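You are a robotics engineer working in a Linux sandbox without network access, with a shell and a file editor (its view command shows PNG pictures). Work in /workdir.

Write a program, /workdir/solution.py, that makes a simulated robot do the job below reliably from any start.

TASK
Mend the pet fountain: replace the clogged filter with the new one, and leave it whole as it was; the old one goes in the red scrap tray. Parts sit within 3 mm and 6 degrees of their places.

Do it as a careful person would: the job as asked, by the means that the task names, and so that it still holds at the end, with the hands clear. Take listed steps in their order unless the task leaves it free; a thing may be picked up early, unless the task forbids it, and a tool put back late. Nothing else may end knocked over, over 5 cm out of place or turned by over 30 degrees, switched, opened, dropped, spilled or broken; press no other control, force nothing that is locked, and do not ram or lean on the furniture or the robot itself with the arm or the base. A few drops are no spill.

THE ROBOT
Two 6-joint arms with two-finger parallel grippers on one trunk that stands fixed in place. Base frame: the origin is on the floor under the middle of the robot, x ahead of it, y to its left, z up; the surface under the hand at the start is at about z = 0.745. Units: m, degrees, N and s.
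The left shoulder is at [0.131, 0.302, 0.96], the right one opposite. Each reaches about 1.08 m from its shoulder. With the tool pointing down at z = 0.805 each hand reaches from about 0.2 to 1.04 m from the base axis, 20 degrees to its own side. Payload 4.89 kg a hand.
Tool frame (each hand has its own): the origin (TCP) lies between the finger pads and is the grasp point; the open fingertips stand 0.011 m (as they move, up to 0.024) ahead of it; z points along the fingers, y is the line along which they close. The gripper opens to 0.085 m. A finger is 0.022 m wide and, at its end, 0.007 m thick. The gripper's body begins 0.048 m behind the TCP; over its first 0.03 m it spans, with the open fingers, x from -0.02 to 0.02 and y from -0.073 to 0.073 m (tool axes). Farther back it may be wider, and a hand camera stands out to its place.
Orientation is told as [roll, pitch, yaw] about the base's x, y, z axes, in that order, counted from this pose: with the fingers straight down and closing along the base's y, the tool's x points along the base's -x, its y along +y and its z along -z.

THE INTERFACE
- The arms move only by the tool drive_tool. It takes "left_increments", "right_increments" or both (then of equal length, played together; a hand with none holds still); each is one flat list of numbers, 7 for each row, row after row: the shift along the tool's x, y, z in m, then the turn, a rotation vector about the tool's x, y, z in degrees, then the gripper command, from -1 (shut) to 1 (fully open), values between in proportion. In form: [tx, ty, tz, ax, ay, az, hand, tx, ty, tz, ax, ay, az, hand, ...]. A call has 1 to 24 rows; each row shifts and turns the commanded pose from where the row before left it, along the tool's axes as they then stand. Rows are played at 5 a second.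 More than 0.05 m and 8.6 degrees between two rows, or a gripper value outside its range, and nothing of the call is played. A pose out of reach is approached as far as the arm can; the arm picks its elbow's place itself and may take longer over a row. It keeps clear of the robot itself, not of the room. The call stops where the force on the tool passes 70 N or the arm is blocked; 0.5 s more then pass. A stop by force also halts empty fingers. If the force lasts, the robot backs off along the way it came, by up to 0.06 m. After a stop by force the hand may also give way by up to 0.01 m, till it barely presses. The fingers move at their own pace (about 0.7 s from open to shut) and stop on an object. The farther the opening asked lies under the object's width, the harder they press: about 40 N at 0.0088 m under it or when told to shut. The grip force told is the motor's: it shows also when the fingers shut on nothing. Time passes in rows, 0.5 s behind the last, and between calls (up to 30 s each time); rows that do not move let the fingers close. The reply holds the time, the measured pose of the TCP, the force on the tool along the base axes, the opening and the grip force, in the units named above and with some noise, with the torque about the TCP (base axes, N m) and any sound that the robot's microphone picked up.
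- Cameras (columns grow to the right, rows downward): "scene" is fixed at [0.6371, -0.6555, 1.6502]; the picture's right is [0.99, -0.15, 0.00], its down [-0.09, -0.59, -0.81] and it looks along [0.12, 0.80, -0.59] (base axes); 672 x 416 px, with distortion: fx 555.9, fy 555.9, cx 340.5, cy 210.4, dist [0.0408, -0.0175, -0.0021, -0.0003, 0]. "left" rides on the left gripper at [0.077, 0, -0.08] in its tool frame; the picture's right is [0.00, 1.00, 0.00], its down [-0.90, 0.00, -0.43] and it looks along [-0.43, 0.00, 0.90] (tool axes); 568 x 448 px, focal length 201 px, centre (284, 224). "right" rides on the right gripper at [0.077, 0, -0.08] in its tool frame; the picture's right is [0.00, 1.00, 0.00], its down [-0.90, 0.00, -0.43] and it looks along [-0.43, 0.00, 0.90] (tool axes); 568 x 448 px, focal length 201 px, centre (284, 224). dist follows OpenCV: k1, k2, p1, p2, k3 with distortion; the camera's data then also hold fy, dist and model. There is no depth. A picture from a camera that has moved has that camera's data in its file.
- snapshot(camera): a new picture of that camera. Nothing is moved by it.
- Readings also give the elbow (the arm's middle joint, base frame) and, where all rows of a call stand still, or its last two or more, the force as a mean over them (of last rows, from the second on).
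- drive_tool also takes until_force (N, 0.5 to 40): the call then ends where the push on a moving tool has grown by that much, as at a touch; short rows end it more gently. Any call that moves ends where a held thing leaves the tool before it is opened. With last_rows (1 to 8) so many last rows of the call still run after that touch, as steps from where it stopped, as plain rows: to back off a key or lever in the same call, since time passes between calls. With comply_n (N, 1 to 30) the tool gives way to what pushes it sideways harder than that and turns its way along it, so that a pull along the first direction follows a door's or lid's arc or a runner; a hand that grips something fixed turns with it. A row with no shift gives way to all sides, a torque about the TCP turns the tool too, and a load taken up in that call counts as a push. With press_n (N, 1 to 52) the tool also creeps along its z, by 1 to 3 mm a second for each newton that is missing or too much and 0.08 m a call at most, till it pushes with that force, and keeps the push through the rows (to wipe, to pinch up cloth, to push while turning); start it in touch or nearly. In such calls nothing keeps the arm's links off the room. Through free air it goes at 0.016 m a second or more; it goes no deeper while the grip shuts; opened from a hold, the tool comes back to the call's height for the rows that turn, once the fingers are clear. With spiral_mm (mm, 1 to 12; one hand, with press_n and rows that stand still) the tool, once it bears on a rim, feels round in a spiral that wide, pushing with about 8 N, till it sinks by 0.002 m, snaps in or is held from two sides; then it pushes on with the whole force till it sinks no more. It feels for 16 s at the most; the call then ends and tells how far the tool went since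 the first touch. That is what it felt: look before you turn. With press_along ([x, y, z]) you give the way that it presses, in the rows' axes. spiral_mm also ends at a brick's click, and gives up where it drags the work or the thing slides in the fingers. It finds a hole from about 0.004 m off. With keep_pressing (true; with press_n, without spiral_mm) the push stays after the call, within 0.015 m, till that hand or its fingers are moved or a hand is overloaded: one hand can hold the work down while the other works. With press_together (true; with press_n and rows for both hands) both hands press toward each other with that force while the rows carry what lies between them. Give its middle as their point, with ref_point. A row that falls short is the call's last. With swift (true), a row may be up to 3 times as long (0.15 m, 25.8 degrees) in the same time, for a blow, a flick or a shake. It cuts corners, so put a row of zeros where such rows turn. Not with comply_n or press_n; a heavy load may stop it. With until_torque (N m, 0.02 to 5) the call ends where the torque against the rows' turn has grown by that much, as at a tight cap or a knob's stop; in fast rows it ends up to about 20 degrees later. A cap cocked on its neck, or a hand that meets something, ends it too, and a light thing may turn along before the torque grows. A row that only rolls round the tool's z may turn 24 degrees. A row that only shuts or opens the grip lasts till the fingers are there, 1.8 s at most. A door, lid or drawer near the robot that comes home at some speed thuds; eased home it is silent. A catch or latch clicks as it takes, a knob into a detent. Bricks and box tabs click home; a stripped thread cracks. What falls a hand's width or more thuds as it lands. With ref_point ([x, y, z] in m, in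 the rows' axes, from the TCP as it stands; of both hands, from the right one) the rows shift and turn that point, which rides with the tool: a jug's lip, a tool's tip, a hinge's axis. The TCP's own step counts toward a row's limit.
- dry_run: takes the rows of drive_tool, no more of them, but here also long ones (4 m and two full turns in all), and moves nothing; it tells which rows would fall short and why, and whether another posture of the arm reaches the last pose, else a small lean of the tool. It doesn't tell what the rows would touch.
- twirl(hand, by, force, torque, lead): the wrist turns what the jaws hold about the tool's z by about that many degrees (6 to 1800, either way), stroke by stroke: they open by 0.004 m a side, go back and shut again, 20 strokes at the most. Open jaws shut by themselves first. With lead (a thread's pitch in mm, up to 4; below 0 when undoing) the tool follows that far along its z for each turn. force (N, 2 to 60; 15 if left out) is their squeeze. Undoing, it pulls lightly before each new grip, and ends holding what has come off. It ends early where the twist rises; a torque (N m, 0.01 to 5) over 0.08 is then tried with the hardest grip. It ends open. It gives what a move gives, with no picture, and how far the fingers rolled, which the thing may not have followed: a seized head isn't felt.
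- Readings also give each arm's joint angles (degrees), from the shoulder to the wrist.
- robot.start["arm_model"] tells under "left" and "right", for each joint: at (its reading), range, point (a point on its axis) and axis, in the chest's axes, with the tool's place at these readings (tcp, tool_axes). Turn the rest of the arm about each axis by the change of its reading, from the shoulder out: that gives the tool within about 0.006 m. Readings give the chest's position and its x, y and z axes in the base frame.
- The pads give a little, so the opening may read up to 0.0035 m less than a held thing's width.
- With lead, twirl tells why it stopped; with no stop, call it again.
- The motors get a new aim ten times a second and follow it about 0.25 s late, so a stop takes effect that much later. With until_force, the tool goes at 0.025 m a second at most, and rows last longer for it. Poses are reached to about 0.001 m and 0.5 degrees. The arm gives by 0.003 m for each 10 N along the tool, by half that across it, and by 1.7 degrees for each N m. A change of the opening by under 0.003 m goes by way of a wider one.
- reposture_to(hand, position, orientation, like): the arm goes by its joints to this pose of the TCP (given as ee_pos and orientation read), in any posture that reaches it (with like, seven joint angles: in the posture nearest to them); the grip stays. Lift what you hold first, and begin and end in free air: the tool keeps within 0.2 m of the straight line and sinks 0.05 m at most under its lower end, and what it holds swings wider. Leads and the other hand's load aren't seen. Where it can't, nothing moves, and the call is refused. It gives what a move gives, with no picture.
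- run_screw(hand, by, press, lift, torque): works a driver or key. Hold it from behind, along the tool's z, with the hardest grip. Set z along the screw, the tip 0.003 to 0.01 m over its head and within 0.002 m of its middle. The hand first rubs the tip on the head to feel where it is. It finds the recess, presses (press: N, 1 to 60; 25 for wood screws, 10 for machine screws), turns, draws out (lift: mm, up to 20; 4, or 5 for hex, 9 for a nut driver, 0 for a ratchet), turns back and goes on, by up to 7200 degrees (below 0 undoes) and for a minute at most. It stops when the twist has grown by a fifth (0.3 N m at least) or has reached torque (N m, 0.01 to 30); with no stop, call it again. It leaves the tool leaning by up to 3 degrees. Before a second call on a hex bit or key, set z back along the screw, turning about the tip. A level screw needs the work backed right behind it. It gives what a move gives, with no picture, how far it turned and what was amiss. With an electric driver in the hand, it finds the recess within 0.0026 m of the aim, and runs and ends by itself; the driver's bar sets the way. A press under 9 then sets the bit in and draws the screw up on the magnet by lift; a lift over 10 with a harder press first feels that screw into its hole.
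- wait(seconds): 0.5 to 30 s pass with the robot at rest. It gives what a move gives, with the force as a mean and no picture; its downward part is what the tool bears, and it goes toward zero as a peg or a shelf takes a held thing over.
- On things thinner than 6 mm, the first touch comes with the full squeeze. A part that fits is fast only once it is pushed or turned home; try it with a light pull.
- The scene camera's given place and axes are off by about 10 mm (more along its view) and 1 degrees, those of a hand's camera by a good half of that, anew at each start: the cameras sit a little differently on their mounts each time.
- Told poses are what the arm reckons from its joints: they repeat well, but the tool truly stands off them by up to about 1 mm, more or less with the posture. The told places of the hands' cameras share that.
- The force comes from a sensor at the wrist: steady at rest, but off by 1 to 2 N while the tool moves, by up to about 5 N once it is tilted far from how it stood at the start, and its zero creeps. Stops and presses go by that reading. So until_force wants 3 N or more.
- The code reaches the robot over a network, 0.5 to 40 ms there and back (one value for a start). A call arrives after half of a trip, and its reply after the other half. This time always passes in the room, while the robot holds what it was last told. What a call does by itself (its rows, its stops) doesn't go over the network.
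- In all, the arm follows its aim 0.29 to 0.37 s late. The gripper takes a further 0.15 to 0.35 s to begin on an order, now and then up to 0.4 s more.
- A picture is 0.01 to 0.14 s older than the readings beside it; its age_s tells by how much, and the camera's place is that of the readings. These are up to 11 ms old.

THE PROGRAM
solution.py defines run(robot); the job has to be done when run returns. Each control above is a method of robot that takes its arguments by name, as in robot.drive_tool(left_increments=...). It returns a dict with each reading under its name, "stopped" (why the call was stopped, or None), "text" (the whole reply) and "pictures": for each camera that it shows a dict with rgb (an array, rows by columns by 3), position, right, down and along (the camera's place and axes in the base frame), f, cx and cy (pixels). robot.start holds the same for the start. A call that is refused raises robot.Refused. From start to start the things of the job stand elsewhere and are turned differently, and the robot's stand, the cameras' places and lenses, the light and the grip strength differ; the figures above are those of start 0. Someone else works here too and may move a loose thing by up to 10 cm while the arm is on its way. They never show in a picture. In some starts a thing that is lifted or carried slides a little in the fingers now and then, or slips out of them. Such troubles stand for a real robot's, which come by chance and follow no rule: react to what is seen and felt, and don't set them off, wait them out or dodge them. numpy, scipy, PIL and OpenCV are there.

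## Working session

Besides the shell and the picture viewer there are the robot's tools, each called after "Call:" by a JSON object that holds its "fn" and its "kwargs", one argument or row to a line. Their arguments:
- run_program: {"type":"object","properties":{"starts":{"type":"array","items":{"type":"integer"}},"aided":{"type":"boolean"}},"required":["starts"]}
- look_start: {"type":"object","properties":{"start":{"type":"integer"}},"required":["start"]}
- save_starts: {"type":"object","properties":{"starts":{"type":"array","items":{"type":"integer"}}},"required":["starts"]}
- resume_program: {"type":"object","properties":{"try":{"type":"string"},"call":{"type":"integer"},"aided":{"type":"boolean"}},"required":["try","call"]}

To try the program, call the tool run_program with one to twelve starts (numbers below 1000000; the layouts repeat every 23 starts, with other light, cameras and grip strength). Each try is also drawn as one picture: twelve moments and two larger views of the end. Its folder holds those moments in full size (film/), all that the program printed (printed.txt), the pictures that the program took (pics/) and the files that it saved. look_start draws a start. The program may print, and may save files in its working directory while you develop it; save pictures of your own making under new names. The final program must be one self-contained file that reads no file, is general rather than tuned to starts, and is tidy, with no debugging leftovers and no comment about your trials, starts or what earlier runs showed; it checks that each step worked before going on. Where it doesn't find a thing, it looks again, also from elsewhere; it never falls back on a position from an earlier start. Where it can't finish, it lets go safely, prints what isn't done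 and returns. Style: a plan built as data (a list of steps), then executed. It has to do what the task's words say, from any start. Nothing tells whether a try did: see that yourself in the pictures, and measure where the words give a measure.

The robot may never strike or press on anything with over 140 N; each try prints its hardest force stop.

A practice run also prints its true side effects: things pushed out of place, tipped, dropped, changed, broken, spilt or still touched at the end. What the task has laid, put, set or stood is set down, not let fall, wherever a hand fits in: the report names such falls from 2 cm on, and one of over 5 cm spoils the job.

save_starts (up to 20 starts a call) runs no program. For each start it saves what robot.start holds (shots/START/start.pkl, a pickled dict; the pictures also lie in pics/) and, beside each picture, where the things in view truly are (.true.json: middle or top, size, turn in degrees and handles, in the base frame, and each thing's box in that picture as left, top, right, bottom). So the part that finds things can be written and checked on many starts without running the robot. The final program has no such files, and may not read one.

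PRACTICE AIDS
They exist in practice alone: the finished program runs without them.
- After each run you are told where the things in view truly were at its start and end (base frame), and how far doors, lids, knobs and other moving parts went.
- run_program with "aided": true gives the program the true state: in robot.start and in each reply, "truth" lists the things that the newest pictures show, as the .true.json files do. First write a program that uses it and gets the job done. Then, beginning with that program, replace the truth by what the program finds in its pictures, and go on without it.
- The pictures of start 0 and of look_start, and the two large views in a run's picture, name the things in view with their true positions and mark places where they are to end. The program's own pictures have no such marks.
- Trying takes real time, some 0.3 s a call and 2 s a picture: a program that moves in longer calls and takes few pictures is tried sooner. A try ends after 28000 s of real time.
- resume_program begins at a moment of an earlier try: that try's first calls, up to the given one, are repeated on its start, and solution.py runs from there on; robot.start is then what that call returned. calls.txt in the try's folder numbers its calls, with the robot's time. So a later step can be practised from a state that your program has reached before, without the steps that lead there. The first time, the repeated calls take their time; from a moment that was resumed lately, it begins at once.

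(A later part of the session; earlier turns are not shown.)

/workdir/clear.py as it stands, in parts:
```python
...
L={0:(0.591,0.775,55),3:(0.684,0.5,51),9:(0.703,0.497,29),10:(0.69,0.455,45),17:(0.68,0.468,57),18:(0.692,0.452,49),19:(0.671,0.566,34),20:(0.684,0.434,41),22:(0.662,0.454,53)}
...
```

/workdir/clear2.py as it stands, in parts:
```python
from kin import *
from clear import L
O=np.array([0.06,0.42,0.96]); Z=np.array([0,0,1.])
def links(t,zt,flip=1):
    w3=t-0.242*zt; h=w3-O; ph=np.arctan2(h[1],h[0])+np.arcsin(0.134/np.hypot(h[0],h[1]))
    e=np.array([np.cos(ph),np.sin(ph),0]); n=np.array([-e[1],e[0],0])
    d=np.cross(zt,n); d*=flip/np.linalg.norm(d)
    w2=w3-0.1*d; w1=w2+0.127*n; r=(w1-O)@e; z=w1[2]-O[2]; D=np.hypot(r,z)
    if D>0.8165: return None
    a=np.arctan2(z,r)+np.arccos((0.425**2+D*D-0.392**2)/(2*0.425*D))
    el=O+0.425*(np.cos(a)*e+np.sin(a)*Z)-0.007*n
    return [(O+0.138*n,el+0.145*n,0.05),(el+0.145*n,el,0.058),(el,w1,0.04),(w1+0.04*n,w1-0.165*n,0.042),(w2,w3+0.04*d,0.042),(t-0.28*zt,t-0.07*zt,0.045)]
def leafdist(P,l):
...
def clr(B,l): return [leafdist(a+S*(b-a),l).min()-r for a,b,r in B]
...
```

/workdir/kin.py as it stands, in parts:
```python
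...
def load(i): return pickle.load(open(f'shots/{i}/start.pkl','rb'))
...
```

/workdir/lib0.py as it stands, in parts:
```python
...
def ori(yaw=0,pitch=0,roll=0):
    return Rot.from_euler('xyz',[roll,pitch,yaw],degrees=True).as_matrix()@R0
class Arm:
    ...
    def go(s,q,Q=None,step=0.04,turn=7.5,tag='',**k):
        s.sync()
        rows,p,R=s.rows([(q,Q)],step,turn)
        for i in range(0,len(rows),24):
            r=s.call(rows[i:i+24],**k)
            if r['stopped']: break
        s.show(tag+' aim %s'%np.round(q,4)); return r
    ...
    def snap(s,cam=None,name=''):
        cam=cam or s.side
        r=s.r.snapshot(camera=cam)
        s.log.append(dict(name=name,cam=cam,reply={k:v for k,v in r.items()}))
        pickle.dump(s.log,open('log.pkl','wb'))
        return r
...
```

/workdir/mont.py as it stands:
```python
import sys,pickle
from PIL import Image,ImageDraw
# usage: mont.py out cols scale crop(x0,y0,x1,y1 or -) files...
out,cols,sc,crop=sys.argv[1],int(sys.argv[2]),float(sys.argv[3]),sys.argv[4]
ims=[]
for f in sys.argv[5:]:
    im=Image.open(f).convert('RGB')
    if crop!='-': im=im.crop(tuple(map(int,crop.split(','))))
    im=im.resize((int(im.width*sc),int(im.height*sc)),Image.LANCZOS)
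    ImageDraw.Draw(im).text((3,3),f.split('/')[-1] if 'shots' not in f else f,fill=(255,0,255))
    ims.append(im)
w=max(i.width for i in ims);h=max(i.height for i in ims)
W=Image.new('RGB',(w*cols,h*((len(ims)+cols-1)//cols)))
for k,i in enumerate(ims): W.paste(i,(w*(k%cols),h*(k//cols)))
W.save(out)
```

View /workdir/my/m.png

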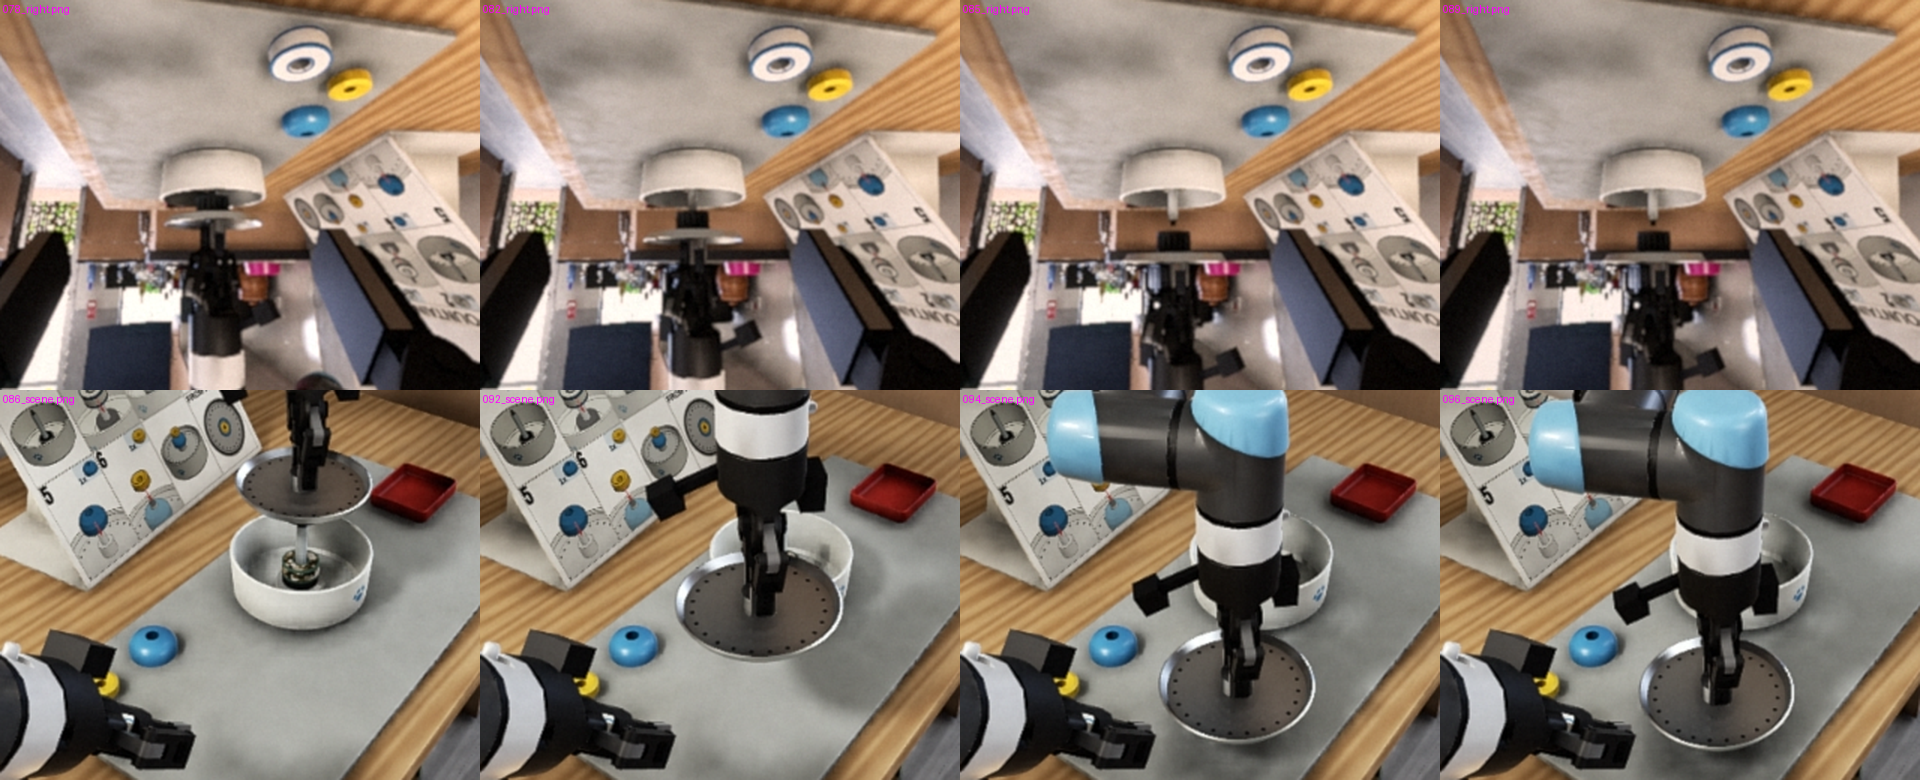

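View /workdir/my/m2.png

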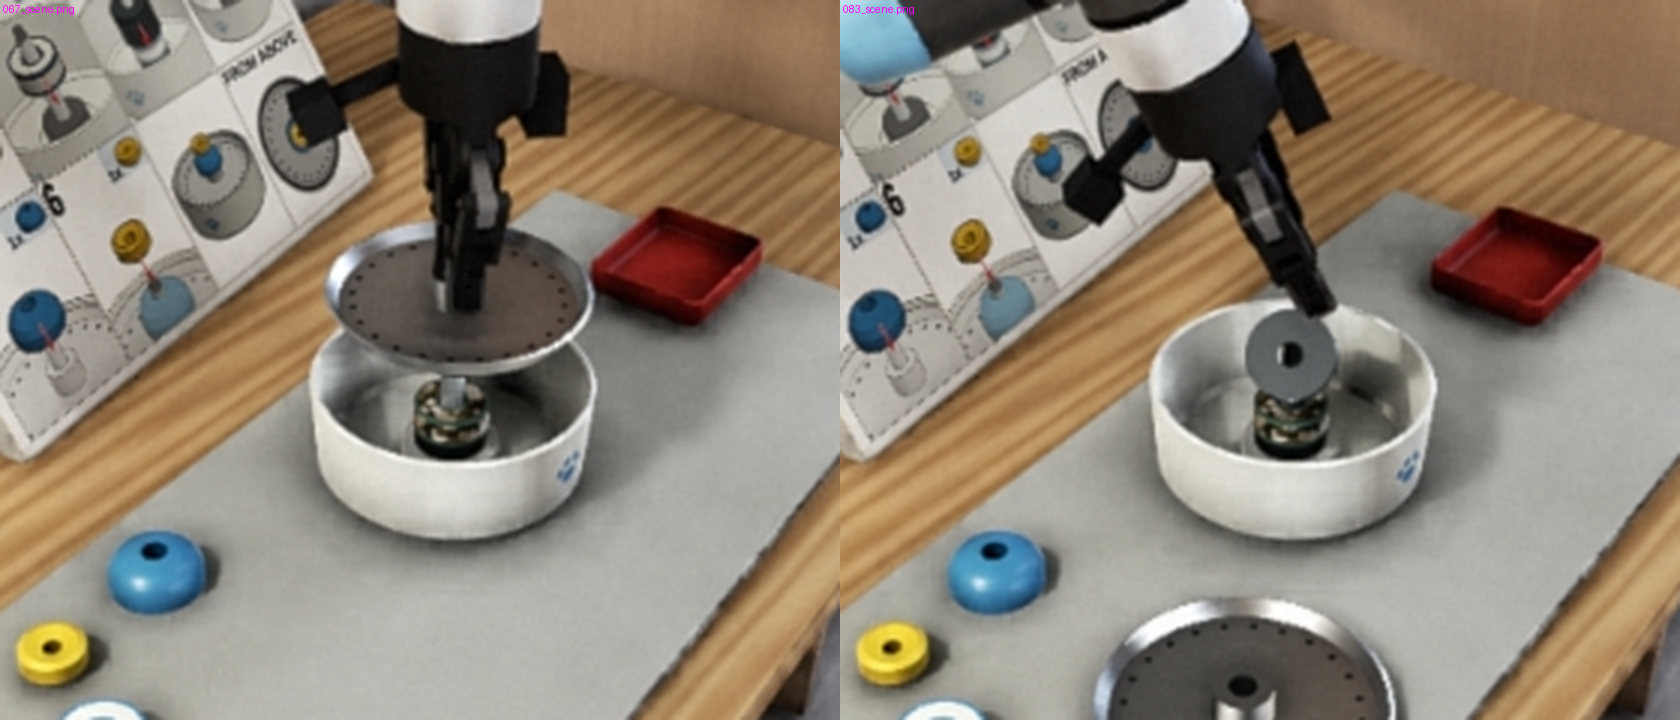

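```bash
cd /workdir; P=runs/007_start3/pics; F=($(ls $P/*left.png)); G=($(ls $P/*scene.png)); echo ${#F[@]} ${#G[@]}; python3 mont.py my/m.png 4 1.4 114,70,454,370 ${F[@]:2:8} && python3 mont.py my/m2.png 2 1.2 - ${G[@]: -1} ${F[@]: -1}
```

```text
11 5
```

View /workdir/my/m.png

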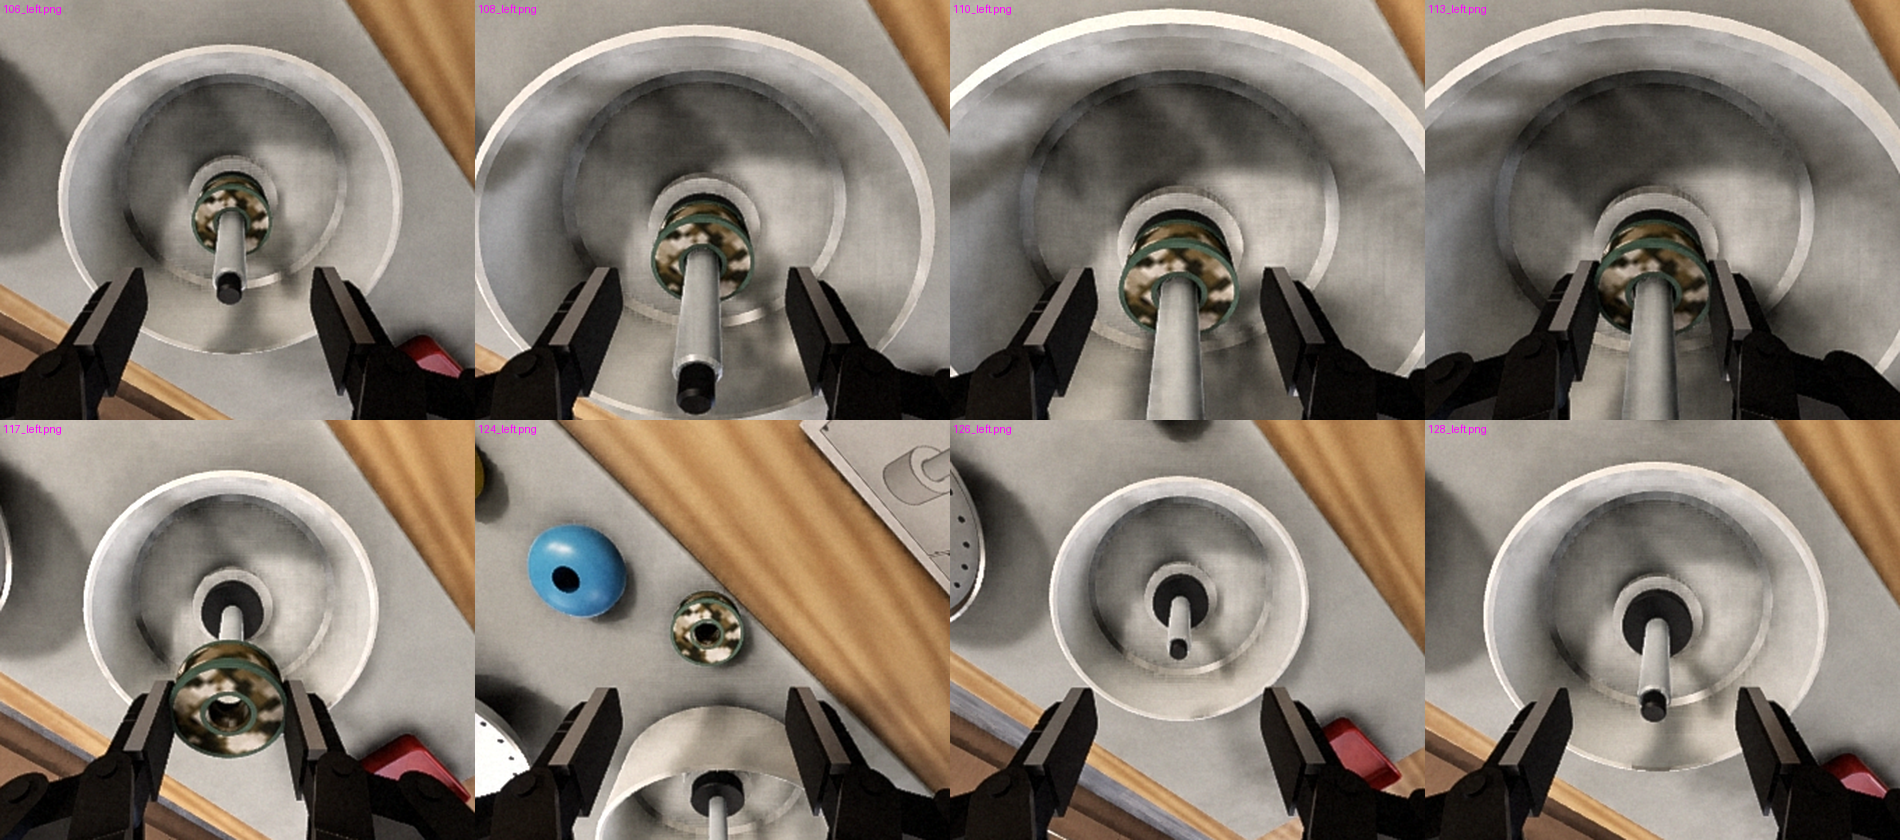

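View /workdir/my/m2.png

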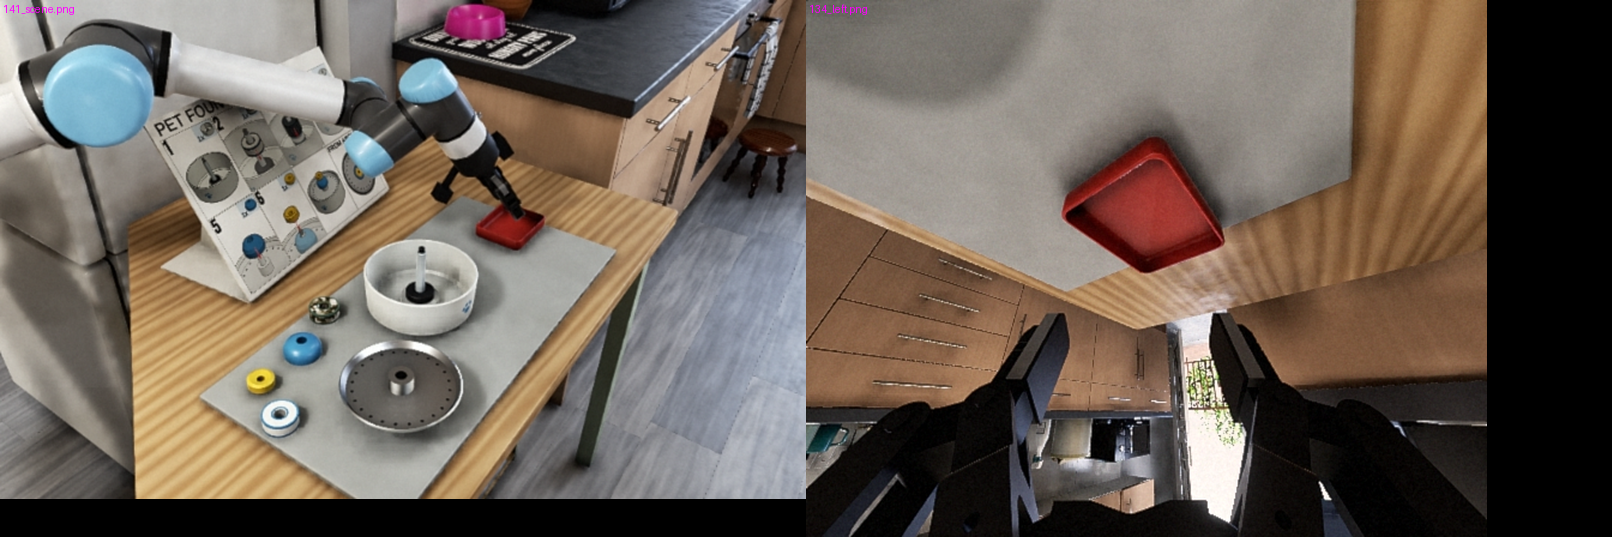

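```bash
cd /workdir; cat > exp.py <<'E'
def run(robot):
    a=Arm(robot); b=Arm(robot,'right')
    T={t['name']:t for t in robot.start['truth']}
    c=np.array(T['yellow spout']['centre'])[:2]
    b.go([0.45,-0.35,1.12])
    a.go([a.p[0],a.p[1],1.13],ori(0))
    a.go([c[0]-0.28,c[1]-0.1,1.13],ori(0)); r=a.snap(name='a')
    a.go([c[0]-0.16,c[1]+0.04,1.13],ori(30)); r=a.snap(name='b')
    r=a.snap('scene')
E
cat lib0.py exp.py > solution.py; python3 - <<'E'
from clear2 import *
from lib0 import ori
for t,R in (([1.04,0.4102,0.8299],ori(10,-33)),([1.0516,0.4085,0.8084],ori(10,-33.4))):
    B=links(np.array(t),R[:,2]); print(B[2],np.round(clr(B,L[3]),4))
E
```

```text
(array([0.4502364 , 0.45989489, 1.1237008 ]), array([0.81172724, 0.50338216, 0.97845194]), 0.04) [0.155  0.0744 0.0271 0.071  0.1691 0.2129]
(array([0.46005712, 0.45957634, 1.09806524]), array([0.82273956, 0.5018443 , 0.95545082]), 0.04) [0.1346 0.0484 0.0097 0.0657 0.1635 0.21  ]
```

Call:
{"fn": "run_program", "kwargs": {
  "starts": [1,2,4,5,6,7,8,11,12,13,14,15],
  "aided": true
}}

```text
start 1: the program ran to its end; ended at 7 s after 7 calls; force stops 0; side effects: none; picture: runs/008_start1/film.png
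truly, at the start (base frame, m): new filter middle [0.717, 0.046, 0.764], turned 49.0 degrees; drinking disc middle [0.884, 0.234, 0.815], turned 45.0 degrees; blue fountain dome middle [0.884, 0.234, 0.837], turned 45.0 degrees; yellow spout middle [0.884, 0.234, 0.86], turned 45.0 degrees; pet scrap top [1.085, 0.414, 0.759], turned 45.0 degrees
truly, at the end (base frame, m): new filter middle [0.717, 0.046, 0.764], turned 49.0 degrees; drinking disc middle [0.884, 0.234, 0.815], turned 45.0 degrees; blue fountain dome middle [0.884, 0.234, 0.837], turned 45.0 degrees; yellow spout middle [0.884, 0.234, 0.86], turned 45.0 degrees; pet scrap top [1.085, 0.414, 0.759], turned 45.0 degrees; pet fountain leaflet middle [0.702, 0.493, 0.878], turned 30.0 degrees; pet fountain bowl middle [0.884, 0.234, 0.807], turned 45.0 degrees; grey pet board middle [0.909, 0.209, 0.75], turned 45.0 degrees
   2.3  aim [ 0.45 -0.35  1.12] -> [0.4496, -0.3507, 1.1192] [0.2, 0.0, 0.1] F [-0.1, 0.2, -0.4] T [-0.03, 0.0, -0.01] w 0.0851 0.1 stop None []
   3.4  aim [0.3569 0.3127 1.13  ] -> [0.3569, 0.3123, 1.13] [0.0, -0.1, 0.1] F [-0.5, 0.0, -0.5] T [0.01, -0.08, -0.01] w 0.0851 0.0 stop None []
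   5.6  aim [0.604 0.134 1.13 ] -> [0.604, 0.1332, 1.1298] [0.1, 0.1, 0.0] F [-0.6, 0.1, 0.4] T [-0.02, -0.08, 0.0] w 0.0851 0.1 stop None []
   7.3  aim [0.724 0.274 1.13 ] -> [0.7242, 0.274, 1.1296] [0.1, 0.1, 30.0] F [-0.5, -0.5, 0.2] T [0.05, -0.09, 0.0] w 0.0851 0.0 stop None []

start 2: the program ran to its end; ended at 8 s after 7 calls; force stops 0; side effects: none; picture: runs/008_start2/film.png
truly, at the start (base frame, m): new filter middle [0.695, 0.111, 0.764], turned 45.0 degrees; drinking disc middle [0.884, 0.233, 0.815], turned 45.0 degrees; blue fountain dome middle [0.884, 0.233, 0.837], turned 45.0 degrees; yellow spout middle [0.884, 0.233, 0.86], turned 45.0 degrees; pet scrap top [1.085, 0.414, 0.759], turned 45.0 degrees
truly, at the end (base frame, m): new filter middle [0.695, 0.111, 0.764], turned 45.0 degrees; drinking disc middle [0.884, 0.233, 0.815], turned 45.0 degrees; blue fountain dome middle [0.884, 0.233, 0.837], turned 45.0 degrees; yellow spout middle [0.884, 0.233, 0.86], turned 45.0 degrees; pet scrap top [1.085, 0.414, 0.759], turned 45.0 degrees; pet fountain leaflet middle [0.738, 0.449, 0.878], turned 45.0 degrees; pet fountain bowl middle [0.884, 0.233, 0.807], turned 45.0 degrees; grey pet board middle [0.909, 0.209, 0.75], turned 45.0 degrees
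   2.5  aim [ 0.45 -0.35  1.12] -> [0.4498, -0.3499, 1.1193] [0.2, 0.0, 0.0] F [0.4, 0.6, 0.1] T [-0.08, 0.08, -0.01] w 0.0851 0.2 stop None []
   3.3  aim [0.3448 0.3258 1.13  ] -> [0.3445, 0.3259, 1.1297] [0.0, 0.0, 0.0] F [-1.3, 0.9, -0.6] T [-0.14, -0.19, -0.01] w 0.0851 0.1 stop None []
   5.7  aim [0.604 0.133 1.13 ] -> [0.6038, 0.1333, 1.1297] [0.1, 0.1, 0.0] F [-0.5, 0.3, -0.2] T [-0.06, -0.07, 0.0] w 0.0851 0.2 stop None []
   7.5  aim [0.724 0.273 1.13 ] -> [0.7241, 0.274, 1.1302] [-0.1, 0.0, 29.9] F [-1.3, -0.5, -0.5] T [0.08, -0.19, 0.01] w 0.0851 0.0 stop None []

start 4: the program ran to its end; ended at 9 s after 7 calls; force stops 0; side effects: none; picture: runs/008_start4/film.png
truly, at the start (base frame, m): new filter middle [0.701, 0.063, 0.764], turned 31.0 degrees; drinking disc middle [0.884, 0.234, 0.815], turned 45.0 degrees; blue fountain dome middle [0.884, 0.234, 0.837], turned 45.0 degrees; yellow spout middle [0.884, 0.234, 0.86], turned 45.0 degrees; pet scrap top [1.085, 0.414, 0.759], turned 45.0 degrees
truly, at the end (base frame, m): new filter middle [0.701, 0.063, 0.764], turned 31.0 degrees; drinking disc middle [0.884, 0.234, 0.815], turned 45.0 degrees; blue fountain dome middle [0.884, 0.234, 0.837], turned 45.0 degrees; yellow spout middle [0.884, 0.234, 0.86], turned 45.0 degrees; pet scrap top [1.085, 0.414, 0.759], turned 45.0 degrees; pet fountain leaflet middle [0.706, 0.488, 0.878], turned 27.0 degrees; pet fountain bowl middle [0.884, 0.234, 0.807], turned 45.0 degrees; grey pet board middle [0.909, 0.209, 0.75], turned 45.0 degrees
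   2.1  aim [ 0.45 -0.35  1.12] -> [0.4501, -0.3502, 1.1198] [0.3, -0.1, 0.0] F [-0.6, 0.6, -0.1] T [-0.09, -0.07, -0.02] w 0.0853 0.0 stop None []
   3.0  aim [0.3927 0.2658 1.13  ] -> [0.3928, 0.2655, 1.1298] [0.0, 0.0, 0.1] F [0.2, 0.4, 0.3] T [-0.05, 0.01, -0.01] w 0.0853 0.1 stop None []
   6.0  aim [0.604 0.134 1.13 ] -> [0.6037, 0.1339, 1.1299] [0.0, 0.1, 0.1] F [0.3, -0.1, 0.0] T [0.01, 0.04, 0.0] w 0.0853 0.0 stop None []
   8.7  aim [0.724 0.274 1.13 ] -> [0.725, 0.2727, 1.1305] [0.2, -0.1, 29.8] F [0.1, 0.1, 0.2] T [-0.02, 0.02, 0.0] w 0.0853 0.1 stop None []

start 5: the program ran to its end; ended at 7 s after 7 calls; force stops 0; side effects: none; picture: runs/008_start5/film.png
truly, at the start (base frame, m): new filter middle [0.778, -0.073, 0.764], turned -173.0 degrees; drinking disc middle [0.884, 0.234, 0.815], turned 45.0 degrees; blue fountain dome middle [0.884, 0.234, 0.837], turned 45.0 degrees; yellow spout middle [0.884, 0.234, 0.86], turned 45.0 degrees; pet scrap top [1.085, 0.414, 0.759], turned 45.0 degrees
truly, at the end (base frame, m): new filter middle [0.778, -0.073, 0.764], turned -173.0 degrees; drinking disc middle [0.884, 0.234, 0.815], turned 45.0 degrees; blue fountain dome middle [0.884, 0.234, 0.837], turned 45.0 degrees; yellow spout middle [0.884, 0.234, 0.86], turned 45.0 degrees; pet scrap top [1.085, 0.414, 0.759], turned 45.0 degrees; pet fountain leaflet middle [0.72, 0.49, 0.878], turned 61.0 degrees; pet fountain bowl middle [0.884, 0.234, 0.807], turned 45.0 degrees; grey pet board middle [0.909, 0.209, 0.75], turned 45.0 degrees
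   2.3  aim [ 0.45 -0.35  1.12] -> [0.45, -0.35, 1.1207] [0.3, -0.1, 0.1] F [-0.6, 0.1, 0.1] T [-0.01, -0.07, -0.02] w 0.0852 0.0 stop None []
   3.1  aim [0.39   0.2703 1.13  ] -> [0.39, 0.2701, 1.1298] [0.0, -0.1, 0.1] F [0.4, 0.1, -0.2] T [-0.04, 0.09, -0.02] w 0.0852 0.1 stop None []
   5.2  aim [0.604 0.134 1.13 ] -> [0.604, 0.1332, 1.1295] [0.1, 0.1, 0.1] F [-0.1, 0.6, 0.3] T [-0.1, 0.0, 0.03] w 0.0852 0.2 stop None []
   6.8  aim [0.724 0.274 1.13 ] -> [0.7242, 0.2739, 1.1308] [-0.4, 0.1, 29.9] F [-0.5, -0.2, 0.1] T [0.01, -0.04, 0.01] w 0.0852 0.0 stop None []

start 6: the program ran to its end; ended at 8 s after 7 calls; force stops 0; side effects: none; picture: runs/008_start6/film.png
truly, at the start (base frame, m): new filter middle [0.766, 0.063, 0.764], turned 59.0 degrees; drinking disc middle [0.884, 0.234, 0.815], turned 45.0 degrees; blue fountain dome middle [0.884, 0.234, 0.837], turned 45.0 degrees; yellow spout middle [0.884, 0.234, 0.86], turned 45.0 degrees; pet scrap top [1.085, 0.414, 0.759], turned 45.0 degrees
truly, at the end (base frame, m): new filter middle [0.766, 0.063, 0.764], turned 59.0 degrees; drinking disc middle [0.884, 0.234, 0.815], turned 45.0 degrees; blue fountain dome middle [0.884, 0.234, 0.837], turned 45.0 degrees; yellow spout middle [0.884, 0.234, 0.86], turned 45.0 degrees; pet scrap top [1.085, 0.414, 0.759], turned 45.0 degrees; pet fountain leaflet middle [0.714, 0.507, 0.878], turned 61.0 degrees; pet fountain bowl middle [0.884, 0.234, 0.807], turned 45.0 degrees; grey pet board middle [0.909, 0.209, 0.75], turned 45.0 degrees
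   2.0  aim [ 0.45 -0.35  1.12] -> [0.4493, -0.3499, 1.1197] [0.3, -0.1, 0.1] F [-0.2, -0.2, -0.2] T [-0.01, -0.01, 0.01] w 0.0851 0.0 stop None []
   2.8  aim [0.3977 0.2583 1.13  ] -> [0.3978, 0.2582, 1.1296] [0.0, 0.0, 0.0] F [0.6, -0.3, -0.4] T [0.05, 0.09, 0.0] w 0.0851 0.1 stop None []
   5.6  aim [0.604 0.134 1.13 ] -> [0.6042, 0.135, 1.1313] [0.0, 0.0, 0.0] F [0.3, -0.7, -0.6] T [0.11, 0.05, 0.0] w 0.0851 0.1 stop None []
   8.2  aim [0.724 0.274 1.13 ] -> [0.7242, 0.2732, 1.1295] [0.0, 0.1, 30.0] F [0.1, 0.0, 0.0] T [0.0, 0.02, 0.0] w 0.0851 0.0 stop None []

start 7: the program ran to its end; ended at 9 s after 7 calls; force stops 0; side effects: none; picture: runs/008_start7/film.png
truly, at the start (base frame, m): new filter middle [0.703, 0.042, 0.764], turned 131.0 degrees; drinking disc middle [0.884, 0.233, 0.815], turned 45.0 degrees; blue fountain dome middle [0.884, 0.233, 0.837], turned 45.0 degrees; yellow spout middle [0.884, 0.233, 0.86], turned 45.0 degrees; pet scrap top [1.085, 0.414, 0.759], turned 45.0 degrees
truly, at the end (base frame, m): new filter middle [0.703, 0.042, 0.764], turned 131.0 degrees; drinking disc middle [0.884, 0.233, 0.815], turned 45.0 degrees; blue fountain dome middle [0.884, 0.233, 0.837], turned 45.0 degrees; yellow spout middle [0.884, 0.233, 0.86], turned 45.0 degrees; pet scrap top [1.085, 0.414, 0.759], turned 45.0 degrees; pet fountain leaflet middle [0.732, 0.486, 0.878], turned 54.0 degrees; pet fountain bowl middle [0.884, 0.233, 0.807], turned 45.0 degrees; grey pet board middle [0.909, 0.209, 0.75], turned 45.0 degrees
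   2.5  aim [ 0.45 -0.35  1.12] -> [0.4495, -0.3496, 1.1196] [0.2, 0.0, 0.2] F [0.0, -0.6, 0.2] T [0.08, 0.03, 0.0] w 0.0852 0.1 stop None []
   3.5  aim [0.3852 0.2769 1.13  ] -> [0.3852, 0.2768, 1.1299] [-0.1, -0.2, 0.0] F [-0.4, -0.1, -0.6] T [0.01, -0.06, -0.03] w 0.0852 0.0 stop None []
   6.4  aim [0.604 0.133 1.13 ] -> [0.6035, 0.1342, 1.1295] [0.1, 0.1, 0.1] F [0.3, -1.6, -0.5] T [0.25, 0.03, 0.0] w 0.0852 0.0 stop None []
   8.9  aim [0.724 0.273 1.13 ] -> [0.725, 0.2719, 1.129] [-0.1, 0.0, 30.0] F [-0.4, -0.3, -0.6] T [0.04, -0.06, 0.0] w 0.0852 0.0 stop None []

start 8: the program ran to its end; ended at 7 s after 7 calls; force stops 0; side effects: none; picture: runs/008_start8/film.png
truly, at the start (base frame, m): new filter middle [0.789, -0.128, 0.764], turned 132.0 degrees; drinking disc middle [0.919, 0.198, 0.815], turned 45.0 degrees; blue fountain dome middle [0.919, 0.198, 0.837], turned 45.0 degrees; yellow spout middle [0.919, 0.198, 0.86], turned 45.0 degrees; pet scrap top [1.121, 0.379, 0.759], turned 45.0 degrees
truly, at the end (base frame, m): new filter middle [0.789, -0.128, 0.764], turned 132.0 degrees; drinking disc middle [0.919, 0.198, 0.815], turned 45.0 degrees; blue fountain dome middle [0.919, 0.198, 0.837], turned 45.0 degrees; yellow spout middle [0.919, 0.198, 0.86], turned 45.0 degrees; pet scrap top [1.121, 0.379, 0.759], turned 45.0 degrees; pet fountain leaflet middle [0.808, 0.43, 0.878], turned 46.0 degrees; pet fountain bowl middle [0.919, 0.198, 0.807], turned 45.0 degrees; grey pet board middle [0.944, 0.174, 0.75], turned 45.0 degrees
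   2.3  aim [ 0.45 -0.35  1.12] -> [0.4494, -0.3501, 1.1191] [0.3, -0.1, 0.0] F [-0.4, 0.7, 0.4] T [-0.1, -0.04, 0.0] w 0.0853 0.0 stop None []
   3.1  aim [0.4027 0.2507 1.13  ] -> [0.4026, 0.2507, 1.13] [-0.1, -0.1, 0.1] F [0.1, -0.5, -0.4] T [0.08, 0.01, -0.01] w 0.0853 0.1 stop None []
   5.4  aim [0.639 0.098 1.13 ] -> [0.6386, 0.0971, 1.1294] [0.0, 0.1, 0.0] F [-0.1, -0.4, -0.2] T [0.06, -0.01, 0.0] w 0.0853 0.1 stop None []
   7.1  aim [0.759 0.238 1.13 ] -> [0.759, 0.2386, 1.1308] [0.1, 0.2, 30.0] F [0.3, 0.0, -0.4] T [0.0, 0.03, 0.0] w 0.0853 0.0 stop None []

start 11: the program ran to its end; ended at 7 s after 7 calls; force stops 0; side effects: none; picture: runs/008_start11/film.png
truly, at the start (base frame, m): new filter middle [0.667, 0.021, 0.764], turned 55.0 degrees; drinking disc middle [0.884, 0.233, 0.815], turned 45.0 degrees; blue fountain dome middle [0.884, 0.233, 0.837], turned 45.0 degrees; yellow spout middle [0.884, 0.233, 0.86], turned 45.0 degrees; pet scrap top [1.085, 0.414, 0.759], turned 45.0 degrees
truly, at the end (base frame, m): new filter middle [0.667, 0.021, 0.764], turned 55.0 degrees; drinking disc middle [0.884, 0.233, 0.815], turned 45.0 degrees; blue fountain dome middle [0.884, 0.233, 0.837], turned 45.0 degrees; yellow spout middle [0.884, 0.233, 0.86], turned 45.0 degrees; pet scrap top [1.085, 0.414, 0.759], turned 45.0 degrees; pet fountain leaflet middle [0.72, 0.457, 0.878], turned 44.0 degrees; pet fountain bowl middle [0.884, 0.233, 0.807], turned 45.0 degrees; grey pet board middle [0.909, 0.209, 0.75], turned 45.0 degrees
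   2.4  aim [ 0.45 -0.35  1.12] -> [0.4498, -0.3502, 1.1207] [0.2, -0.1, 0.0] F [-0.2, 0.1, 0.5] T [-0.03, 0.0, -0.01] w 0.0852 0.1 stop None []
   3.2  aim [0.3876 0.2719 1.13  ] -> [0.388, 0.2719, 1.1295] [0.0, 0.0, 0.0] F [0.1, 0.6, -0.5] T [-0.09, 0.0, -0.01] w 0.0852 0.1 stop None []
   5.3  aim [0.604 0.133 1.13 ] -> [0.6041, 0.1327, 1.1312] [0.1, 0.1, 0.0] F [0.4, 0.4, -0.2] T [-0.07, 0.08, 0.01] w 0.0852 0.1 stop None []
   6.9  aim [0.724 0.273 1.13 ] -> [0.724, 0.2739, 1.1299] [0.0, 0.0, 30.0] F [-0.2, -0.1, 0.0] T [0.0, -0.02, 0.01] w 0.0852 0.1 stop None []

start 12: the program ran to its end; ended at 7 s after 7 calls; force stops 0; side effects: none; picture: runs/008_start12/film.png
truly, at the start (base frame, m): new filter middle [0.728, -0.066, 0.764], turned -82.0 degrees; drinking disc middle [0.884, 0.233, 0.815], turned 45.0 degrees; blue fountain dome middle [0.884, 0.233, 0.837], turned 45.0 degrees; yellow spout middle [0.884, 0.233, 0.86], turned 45.0 degrees; pet scrap top [1.085, 0.414, 0.759], turned 45.0 degrees
truly, at the end (base frame, m): new filter middle [0.728, -0.066, 0.764], turned -82.0 degrees; drinking disc middle [0.884, 0.233, 0.815], turned 45.0 degrees; blue fountain dome middle [0.884, 0.233, 0.837], turned 45.0 degrees; yellow spout middle [0.884, 0.233, 0.86], turned 45.0 degrees; pet scrap top [1.085, 0.414, 0.759], turned 45.0 degrees; pet fountain bowl middle [0.884, 0.233, 0.807], turned 45.0 degrees; pet fountain leaflet middle [0.754, 0.528, 0.878], turned 35.0 degrees; grey pet board middle [0.909, 0.209, 0.75], turned 45.0 degrees
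   2.0  aim [ 0.45 -0.35  1.12] -> [0.4497, -0.3506, 1.1194] [0.2, -0.2, 0.0] F [-0.6, -0.9, -0.1] T [0.14, -0.07, 0.01] w 0.0853 0.1 stop None []
   3.2  aim [0.3897 0.2704 1.13  ] -> [0.3896, 0.2704, 1.1292] [-0.1, -0.2, 0.0] F [-0.6, 0.7, -0.4] T [-0.11, -0.08, -0.01] w 0.0853 0.0 stop None []
   5.5  aim [0.604 0.133 1.13 ] -> [0.6043, 0.1328, 1.1297] [0.1, 0.1, 0.0] F [-0.2, 0.5, -0.2] T [-0.07, -0.03, 0.02] w 0.0853 0.1 stop None []
   7.1  aim [0.724 0.273 1.13 ] -> [0.7238, 0.2737, 1.1308] [0.0, 0.0, 30.2] F [0.0, -0.5, 0.4] T [0.07, 0.0, -0.01] w 0.0853 0.2 stop None []

start 13: the program ran to its end; ended at 7 s after 7 calls; force stops 0; side effects: none; picture: runs/008_start13/film.png
truly, at the start (base frame, m): new filter middle [0.709, 0.122, 0.764], turned -22.0 degrees; drinking disc middle [0.884, 0.233, 0.815], turned 45.0 degrees; blue fountain dome middle [0.884, 0.233, 0.837], turned 45.0 degrees; yellow spout middle [0.884, 0.233, 0.86], turned 45.0 degrees; pet scrap top [1.085, 0.414, 0.759], turned 45.0 degrees
truly, at the end (base frame, m): new filter middle [0.709, 0.122, 0.764], turned -22.0 degrees; drinking disc middle [0.884, 0.233, 0.815], turned 45.0 degrees; blue fountain dome middle [0.884, 0.233, 0.837], turned 45.0 degrees; yellow spout middle [0.884, 0.233, 0.86], turned 45.0 degrees; pet scrap top [1.085, 0.414, 0.759], turned 45.0 degrees; pet fountain bowl middle [0.884, 0.233, 0.807], turned 45.0 degrees; pet fountain leaflet middle [0.761, 0.534, 0.878], turned 33.0 degrees; grey pet board middle [0.909, 0.209, 0.75], turned 45.0 degrees
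   2.5  aim [ 0.45 -0.35  1.12] -> [0.4496, -0.3501, 1.1204] [0.2, -0.1, 0.0] F [0.5, 0.1, -0.2] T [-0.02, 0.1, 0.0] w 0.0853 0.1 stop None []
   3.5  aim [0.3934 0.2651 1.13  ] -> [0.3935, 0.265, 1.1305] [0.0, -0.1, 0.0] F [-0.1, -0.2, -0.4] T [0.05, -0.04, -0.03] w 0.0853 0.1 stop None []
   5.6  aim [0.604 0.133 1.13 ] -> [0.6037, 0.1322, 1.1293] [0.1, 0.1, 0.0] F [-0.5, 0.0, 0.3] T [0.01, -0.08, 0.01] w 0.0853 0.1 stop None []
   7.3  aim [0.724 0.273 1.13 ] -> [0.7243, 0.274, 1.1298] [0.0, 0.1, 30.0] F [-0.7, -1.1, 0.8] T [0.17, -0.11, 0.0] w 0.0853 0.1 stop None []

start 14: the program ran to its end; ended at 7 s after 7 calls; force stops 0; side effects: none; picture: runs/008_start14/film.png
truly, at the start (base frame, m): new filter middle [0.815, -0.025, 0.764], turned -122.0 degrees; drinking disc middle [0.919, 0.198, 0.815], turned 45.0 degrees; blue fountain dome middle [0.919, 0.198, 0.837], turned 45.0 degrees; yellow spout middle [0.919, 0.198, 0.86], turned 45.0 degrees; pet scrap top [1.121, 0.378, 0.759], turned 45.0 degrees
truly, at the end (base frame, m): new filter middle [0.815, -0.025, 0.764], turned -122.0 degrees; drinking disc middle [0.919, 0.198, 0.815], turned 45.0 degrees; blue fountain dome middle [0.919, 0.198, 0.837], turned 45.0 degrees; yellow spout middle [0.919, 0.198, 0.86], turned 45.0 degrees; pet scrap top [1.121, 0.378, 0.759], turned 45.0 degrees; pet fountain leaflet middle [0.741, 0.442, 0.878], turned 48.0 degrees; pet fountain bowl middle [0.919, 0.198, 0.807], turned 45.0 degrees; grey pet board middle [0.944, 0.173, 0.75], turned 45.0 degrees
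   1.9  aim [ 0.45 -0.35  1.12] -> [0.4502, -0.3498, 1.1197] [0.2, -0.1, 0.0] F [0.3, -0.4, -0.1] T [0.06, 0.05, 0.01] w 0.0851 0.1 stop None []
   3.1  aim [0.3906 0.2691 1.13  ] -> [0.3906, 0.2695, 1.1302] [0.0, -0.1, 0.1] F [-0.8, 0.3, 0.0] T [-0.03, -0.12, -0.04] w 0.0851 0.2 stop None []
   5.3  aim [0.639 0.098 1.13 ] -> [0.6385, 0.0969, 1.1295] [0.1, 0.1, 0.0] F [-0.8, 0.3, 0.5] T [-0.04, -0.13, 0.0] w 0.0851 0.1 stop None []
   7.0  aim [0.759 0.238 1.13 ] -> [0.759, 0.2377, 1.1293] [-0.2, 0.4, 30.0] F [-0.4, 0.3, 1.0] T [-0.03, -0.07, 0.01] w 0.0851 0.0 stop None []

start 15: the program ran to its end; ended at 7 s after 7 calls; force stops 0; side effects: none; picture: runs/008_start15/film.png
truly, at the start (base frame, m): new filter middle [0.825, -0.023, 0.764], turned 101.0 degrees; drinking disc middle [0.884, 0.233, 0.815], turned 45.0 degrees; blue fountain dome middle [0.884, 0.233, 0.837], turned 45.0 degrees; yellow spout middle [0.884, 0.233, 0.86], turned 45.0 degrees; pet scrap top [1.085, 0.414, 0.759], turned 45.0 degrees
truly, at the end (base frame, m): new filter middle [0.825, -0.023, 0.764], turned 101.0 degrees; drinking disc middle [0.884, 0.233, 0.815], turned 45.0 degrees; blue fountain dome middle [0.884, 0.233, 0.837], turned 45.0 degrees; yellow spout middle [0.884, 0.233, 0.86], turned 45.0 degrees; pet scrap top [1.085, 0.414, 0.759], turned 45.0 degrees; pet fountain leaflet middle [0.75, 0.509, 0.878], turned 41.0 degrees; pet fountain bowl middle [0.884, 0.233, 0.807], turned 45.0 degrees; grey pet board middle [0.909, 0.209, 0.75], turned 45.0 degrees
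   2.4  aim [ 0.45 -0.35  1.12] -> [0.4499, -0.3499, 1.1199] [0.2, 0.0, 0.0] F [-0.2, 0.6, 0.3] T [-0.09, -0.01, 0.01] w 0.0852 0.0 stop None []
   3.4  aim [0.3898 0.2699 1.13  ] -> [0.3898, 0.2703, 1.1302] [0.0, -0.1, 0.0] F [-0.3, -0.2, -0.1] T [0.03, -0.03, -0.01] w 0.0852 0.2 stop None []
   5.4  aim [0.604 0.133 1.13 ] -> [0.604, 0.1326, 1.1303] [0.1, 0.1, 0.0] F [-0.1, 0.0, 0.4] T [-0.01, 0.0, 0.0] w 0.0852 0.1 stop None []
   7.1  aim [0.724 0.273 1.13 ] -> [0.724, 0.2732, 1.1291] [0.1, 0.2, 30.0] F [0.0, -0.4, 0.0] T [0.06, 0.01, 0.01] w 0.0852 0.1 stop None []
```

```bash
cd /workdir; cat > leafs.py <<'E'
L={0:(0.591,0.775,55),1:(0.702,0.493,30),2:(0.738,0.449,45),3:(0.684,0.5,51),4:(0.706,0.488,27),5:(0.72,0.49,61),6:(0.714,0.507,61),7:(0.732,0.486,54),8:(0.808,0.43,46),9:(0.703,0.497,29),10:(0.69,0.455,45),11:(0.72,0.457,44),12:(0.754,0.528,35),13:(0.761,0.534,33),14:(0.741,0.442,48),15:(0.75,0.509,41),17:(0.68,0.468,57),18:(0.692,0.452,49),19:(0.671,0.566,34),20:(0.684,0.434,41),22:(0.662,0.454,53)}
E
sed -i 's/from clear import L/from leafs import L/; s/(el,w1,0.04)/(el,w1,0.048)/' clear2.py
cat > clear3.py <<'E'
from clear2 import *
def zt_(tilt,az): return np.array([np.sin(np.radians(tilt))*np.cos(np.radians(az)),np.sin(np.radians(tilt))*np.sin(np.radians(az)),-np.cos(np.radians(tilt))])
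def sclr(B,l):
    c=clr(B,l)
    a=np.radians(l[2]); U=np.array([np.cos(a),np.sin(a),0]); V=np.array([-U[1],U[0],0])
    o=np.array([l[0],l[1],0.745])-0.094*V; W=V*np.sin(np.radians(35))+np.array([0,0,np.cos(np.radians(35))]); N=np.cross(U,W)
    for k,(p,q,r) in enumerate(B):
        dp,dq=(p-o)@N,(q-o)@N
        if dp*dq<0:
            x=p+(q-p)*dp/(dp-dq)-o
            if abs(x@U)<.21 and x@W<.322: c[k]=-r-min(.21-abs(x@U),.322-x@W)
    return c
def best(goal,ahead,l):
    res=[]
    for tilt in range(0,80,3):
        for az in range(-80,90,10):
            zt=zt_(tilt,az); B=links(goal-ahead*zt,zt,1)
            if B is None: continue
            res.append((round(min(sclr(B,l)),3),tilt,az))
    return max(res) if res else None
if __name__=='__main__':
  for i,l in L.items():
    T={t['name']:t for t in json.load(open(f'shots/{i}/pics/000_scene.true.json'))['things']}; tr=T['pet scrap']['top']; c=T['yellow spout']['centre']
    B=links(np.array([c[0],c[1],0.812]),-Z)
    print(i,l,'bowl',np.round(sclr(B,l),3)[1:4],[best(np.array([tr[0]-off,tr[1]-off*0.25,0.768+dz]),ahead,l) for off,ahead,dz in ((0.0,0.015,0),(0.022,0.02,0.0),(0.022,0.02,0.018),(0.06,0.024,0.0))])
E
python3 clear3.py | sed 's/np.float64//g'
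```

```text
0 (0.591, 0.775, 55) bowl [0.254 0.17  0.157] [((0.106), 24, 20), ((0.12), 24, 40), ((0.129), 27, 40), ((0.136), 21, 60)]
1 (0.702, 0.493, 30) bowl [0.121 0.119 0.157] [((-0.015), 39, 10), ((0.01), 36, 20), ((0.018), 39, 20), ((0.039), 30, 30)]
2 (0.738, 0.449, 45) bowl [0.144 0.071 0.116] [((-0.041), 66, -50), ((-0.015), 72, -60), ((-0.025), 72, -60), ((-0.012), 27, 40)]
3 (0.684, 0.5, 51) bowl [0.124 0.094 0.177] [((-0.035), 39, 10), ((-0.011), 36, 20), ((-0.001), 36, 20), ((0.018), 30, 30)]
4 (0.706, 0.488, 27) bowl [0.121 0.122 0.15 ] [((-0.019), 36, 10), ((0.008), 33, 20), ((0.018), 33, 20), ((0.039), 27, 30)]
5 (0.72, 0.49, 61) bowl [0.154 0.07  0.145] [((-0.054), 57, -50), ((-0.032), 30, 10), ((-0.02), 27, 10), ((-0.004), 21, 20)]
6 (0.714, 0.507, 61) bowl [0.148 0.075 0.156] [((-0.054), 36, 10), ((-0.027), 30, 10), ((-0.016), 30, 10), ((0.001), 24, 20)]
7 (0.732, 0.486, 54) bowl [0.149 0.073 0.138] [((-0.062), 48, -50), ((-0.034), 30, 20), ((-0.022), 30, 20), ((-0.005), 24, 30)]
8 (0.808, 0.43, 46) bowl [0.133 0.036 0.107] [((-0.142), 66, -30), ((-0.11), 69, -40), ((-0.09), 30, 0), ((-0.056), 24, 20)]
9 (0.703, 0.497, 29) bowl [0.121 0.123 0.159] [((-0.014), 39, 10), ((0.012), 36, 20), ((0.022), 36, 20), ((0.043), 30, 30)]
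10 (0.69, 0.455, 45) bowl [0.124 0.087 0.147] [((-0.023), 48, -50), ((-0.018), 75, -50), ((-0.012), 33, 20), ((0.006), 27, 30)]
11 (0.72, 0.457, 44) bowl [0.134 0.08  0.131] [((-0.046), 45, -50), ((-0.025), 75, -50), ((-0.021), 33, 20), ((-0.003), 27, 40)]
12 (0.754, 0.528, 35) bowl [0.142 0.115 0.159] [((-0.013), 45, 30), ((0.006), 45, 30), ((0.013), 45, 30), ((0.036), 36, 50)]
13 (0.761, 0.534, 33) bowl [0.144 0.123 0.161] [((-0.003), 45, 30), ((0.016), 42, 30), ((0.022), 45, 30), ((0.043), 42, 40)]
14 (0.741, 0.442, 48) bowl [0.088 0.048 0.153] [((-0.081), 48, -30), ((-0.075), 45, -40), ((-0.068), 54, -50), ((-0.033), 30, 20)]
15 (0.75, 0.509, 41) bowl [0.144 0.092 0.146] [((-0.044), 42, 20), ((-0.019), 33, 20), ((-0.009), 33, 20), ((0.01), 27, 30)]
17 (0.68, 0.468, 57) bowl [0.133 0.082 0.164] [((-0.024), 60, -50), ((-0.018), 63, -60), ((-0.011), 33, 20), ((0.007), 24, 20)]
18 (0.692, 0.452, 49) bowl [0.129 0.081 0.147] [((-0.023), 51, -50), ((-0.016), 51, -60), ((-0.014), 54, -60), ((0.002), 27, 30)]
19 (0.671, 0.566, 34) bowl [0.169 0.137 0.134] [((0.014), 30, 20), ((0.035), 27, 30), ((0.044), 30, 30), ((0.064), 30, 50)]
20 (0.684, 0.434, 41) bowl [0.121 0.086 0.135] [((-0.012), 45, -50), ((0.003), 75, -50), ((-0.006), 48, -60), ((0.016), 78, -60)]
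22 (0.662, 0.454, 53) bowl [0.125 0.088 0.169] [((-0.01), 60, -50), ((-0.004), 63, -60), ((-0.003), 63, -60), ((0.011), 27, 30)]
```

```bash
cd /workdir; cat > ortho.py <<'E'
from kin import *
from PIL import Image,ImageDraw
def proj(p,X):
    d=np.asarray(X,float)-p['position']; z=d@p['along']; x=d@p['right']/z; y=d@p['down']/z
    k1,k2,p1,p2,k3=p.get('dist',np.zeros(5)); r=x*x+y*y; g=1+r*(k1+r*(k2+r*k3))
    return np.stack([p['cx']+p['f']*(x*g+2*p1*x*y+p2*(r+2*x*x)),p['cy']+p.get('fy',p['f'])*(y*g+p1*(r+2*y*y)+2*p2*x*y)],-1),z
def ortho(p,z=0.745,x0=0.0,x1=1.5,y0=-0.5,y1=1.3,res=0.003):
    X,Y=np.meshgrid(np.arange(x0,x1,res),np.arange(y1,y0,-res))
    uv,d=proj(p,np.stack([X,Y,X*0+z],-1)); uv[d<0.05]=-1
    im=Image.fromarray(cv2.remap(p['rgb'],uv[...,0].astype('f4'),uv[...,1].astype('f4'),cv2.INTER_LINEAR))
    D=ImageDraw.Draw(im)
    for x in np.arange(x0,x1,0.1):
        for y in np.arange(y0,y1,0.1):
            a,b=(x-x0)/res,(y1-y)/res; D.ellipse([a-1,b-1,a+1,b+1],fill=(0,255,0))
    for x in np.arange(x0,x1,0.2): D.text(((x-x0)/res,0),'%.1f'%x,fill=(255,0,255))
    for y in np.arange(y0,y1,0.2): D.text((0,(y1-y)/res),'%.1f'%y,fill=(255,0,255))
    return im
if __name__=='__main__':
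    ims=[ortho(load(i)['pictures']['scene']) for i in (1,6,20)]+[ortho(load(3)['pictures']['left'])]
    W=Image.new('RGB',(500*4,600))
    for k,i in enumerate(ims): W.paste(i,(500*k,0))
    W.save('my/m.png')
E
python3 ortho.py; python3 mont.py my/m2.png 3 1.1 - shots/3/pics/000_left.png shots/8/pics/000_left.png runs/008_start8/pics/00[4-9]_left.png shots/20/pics/000_left.png shots/8/pics/000_right.png
```

```text
(no output)
```

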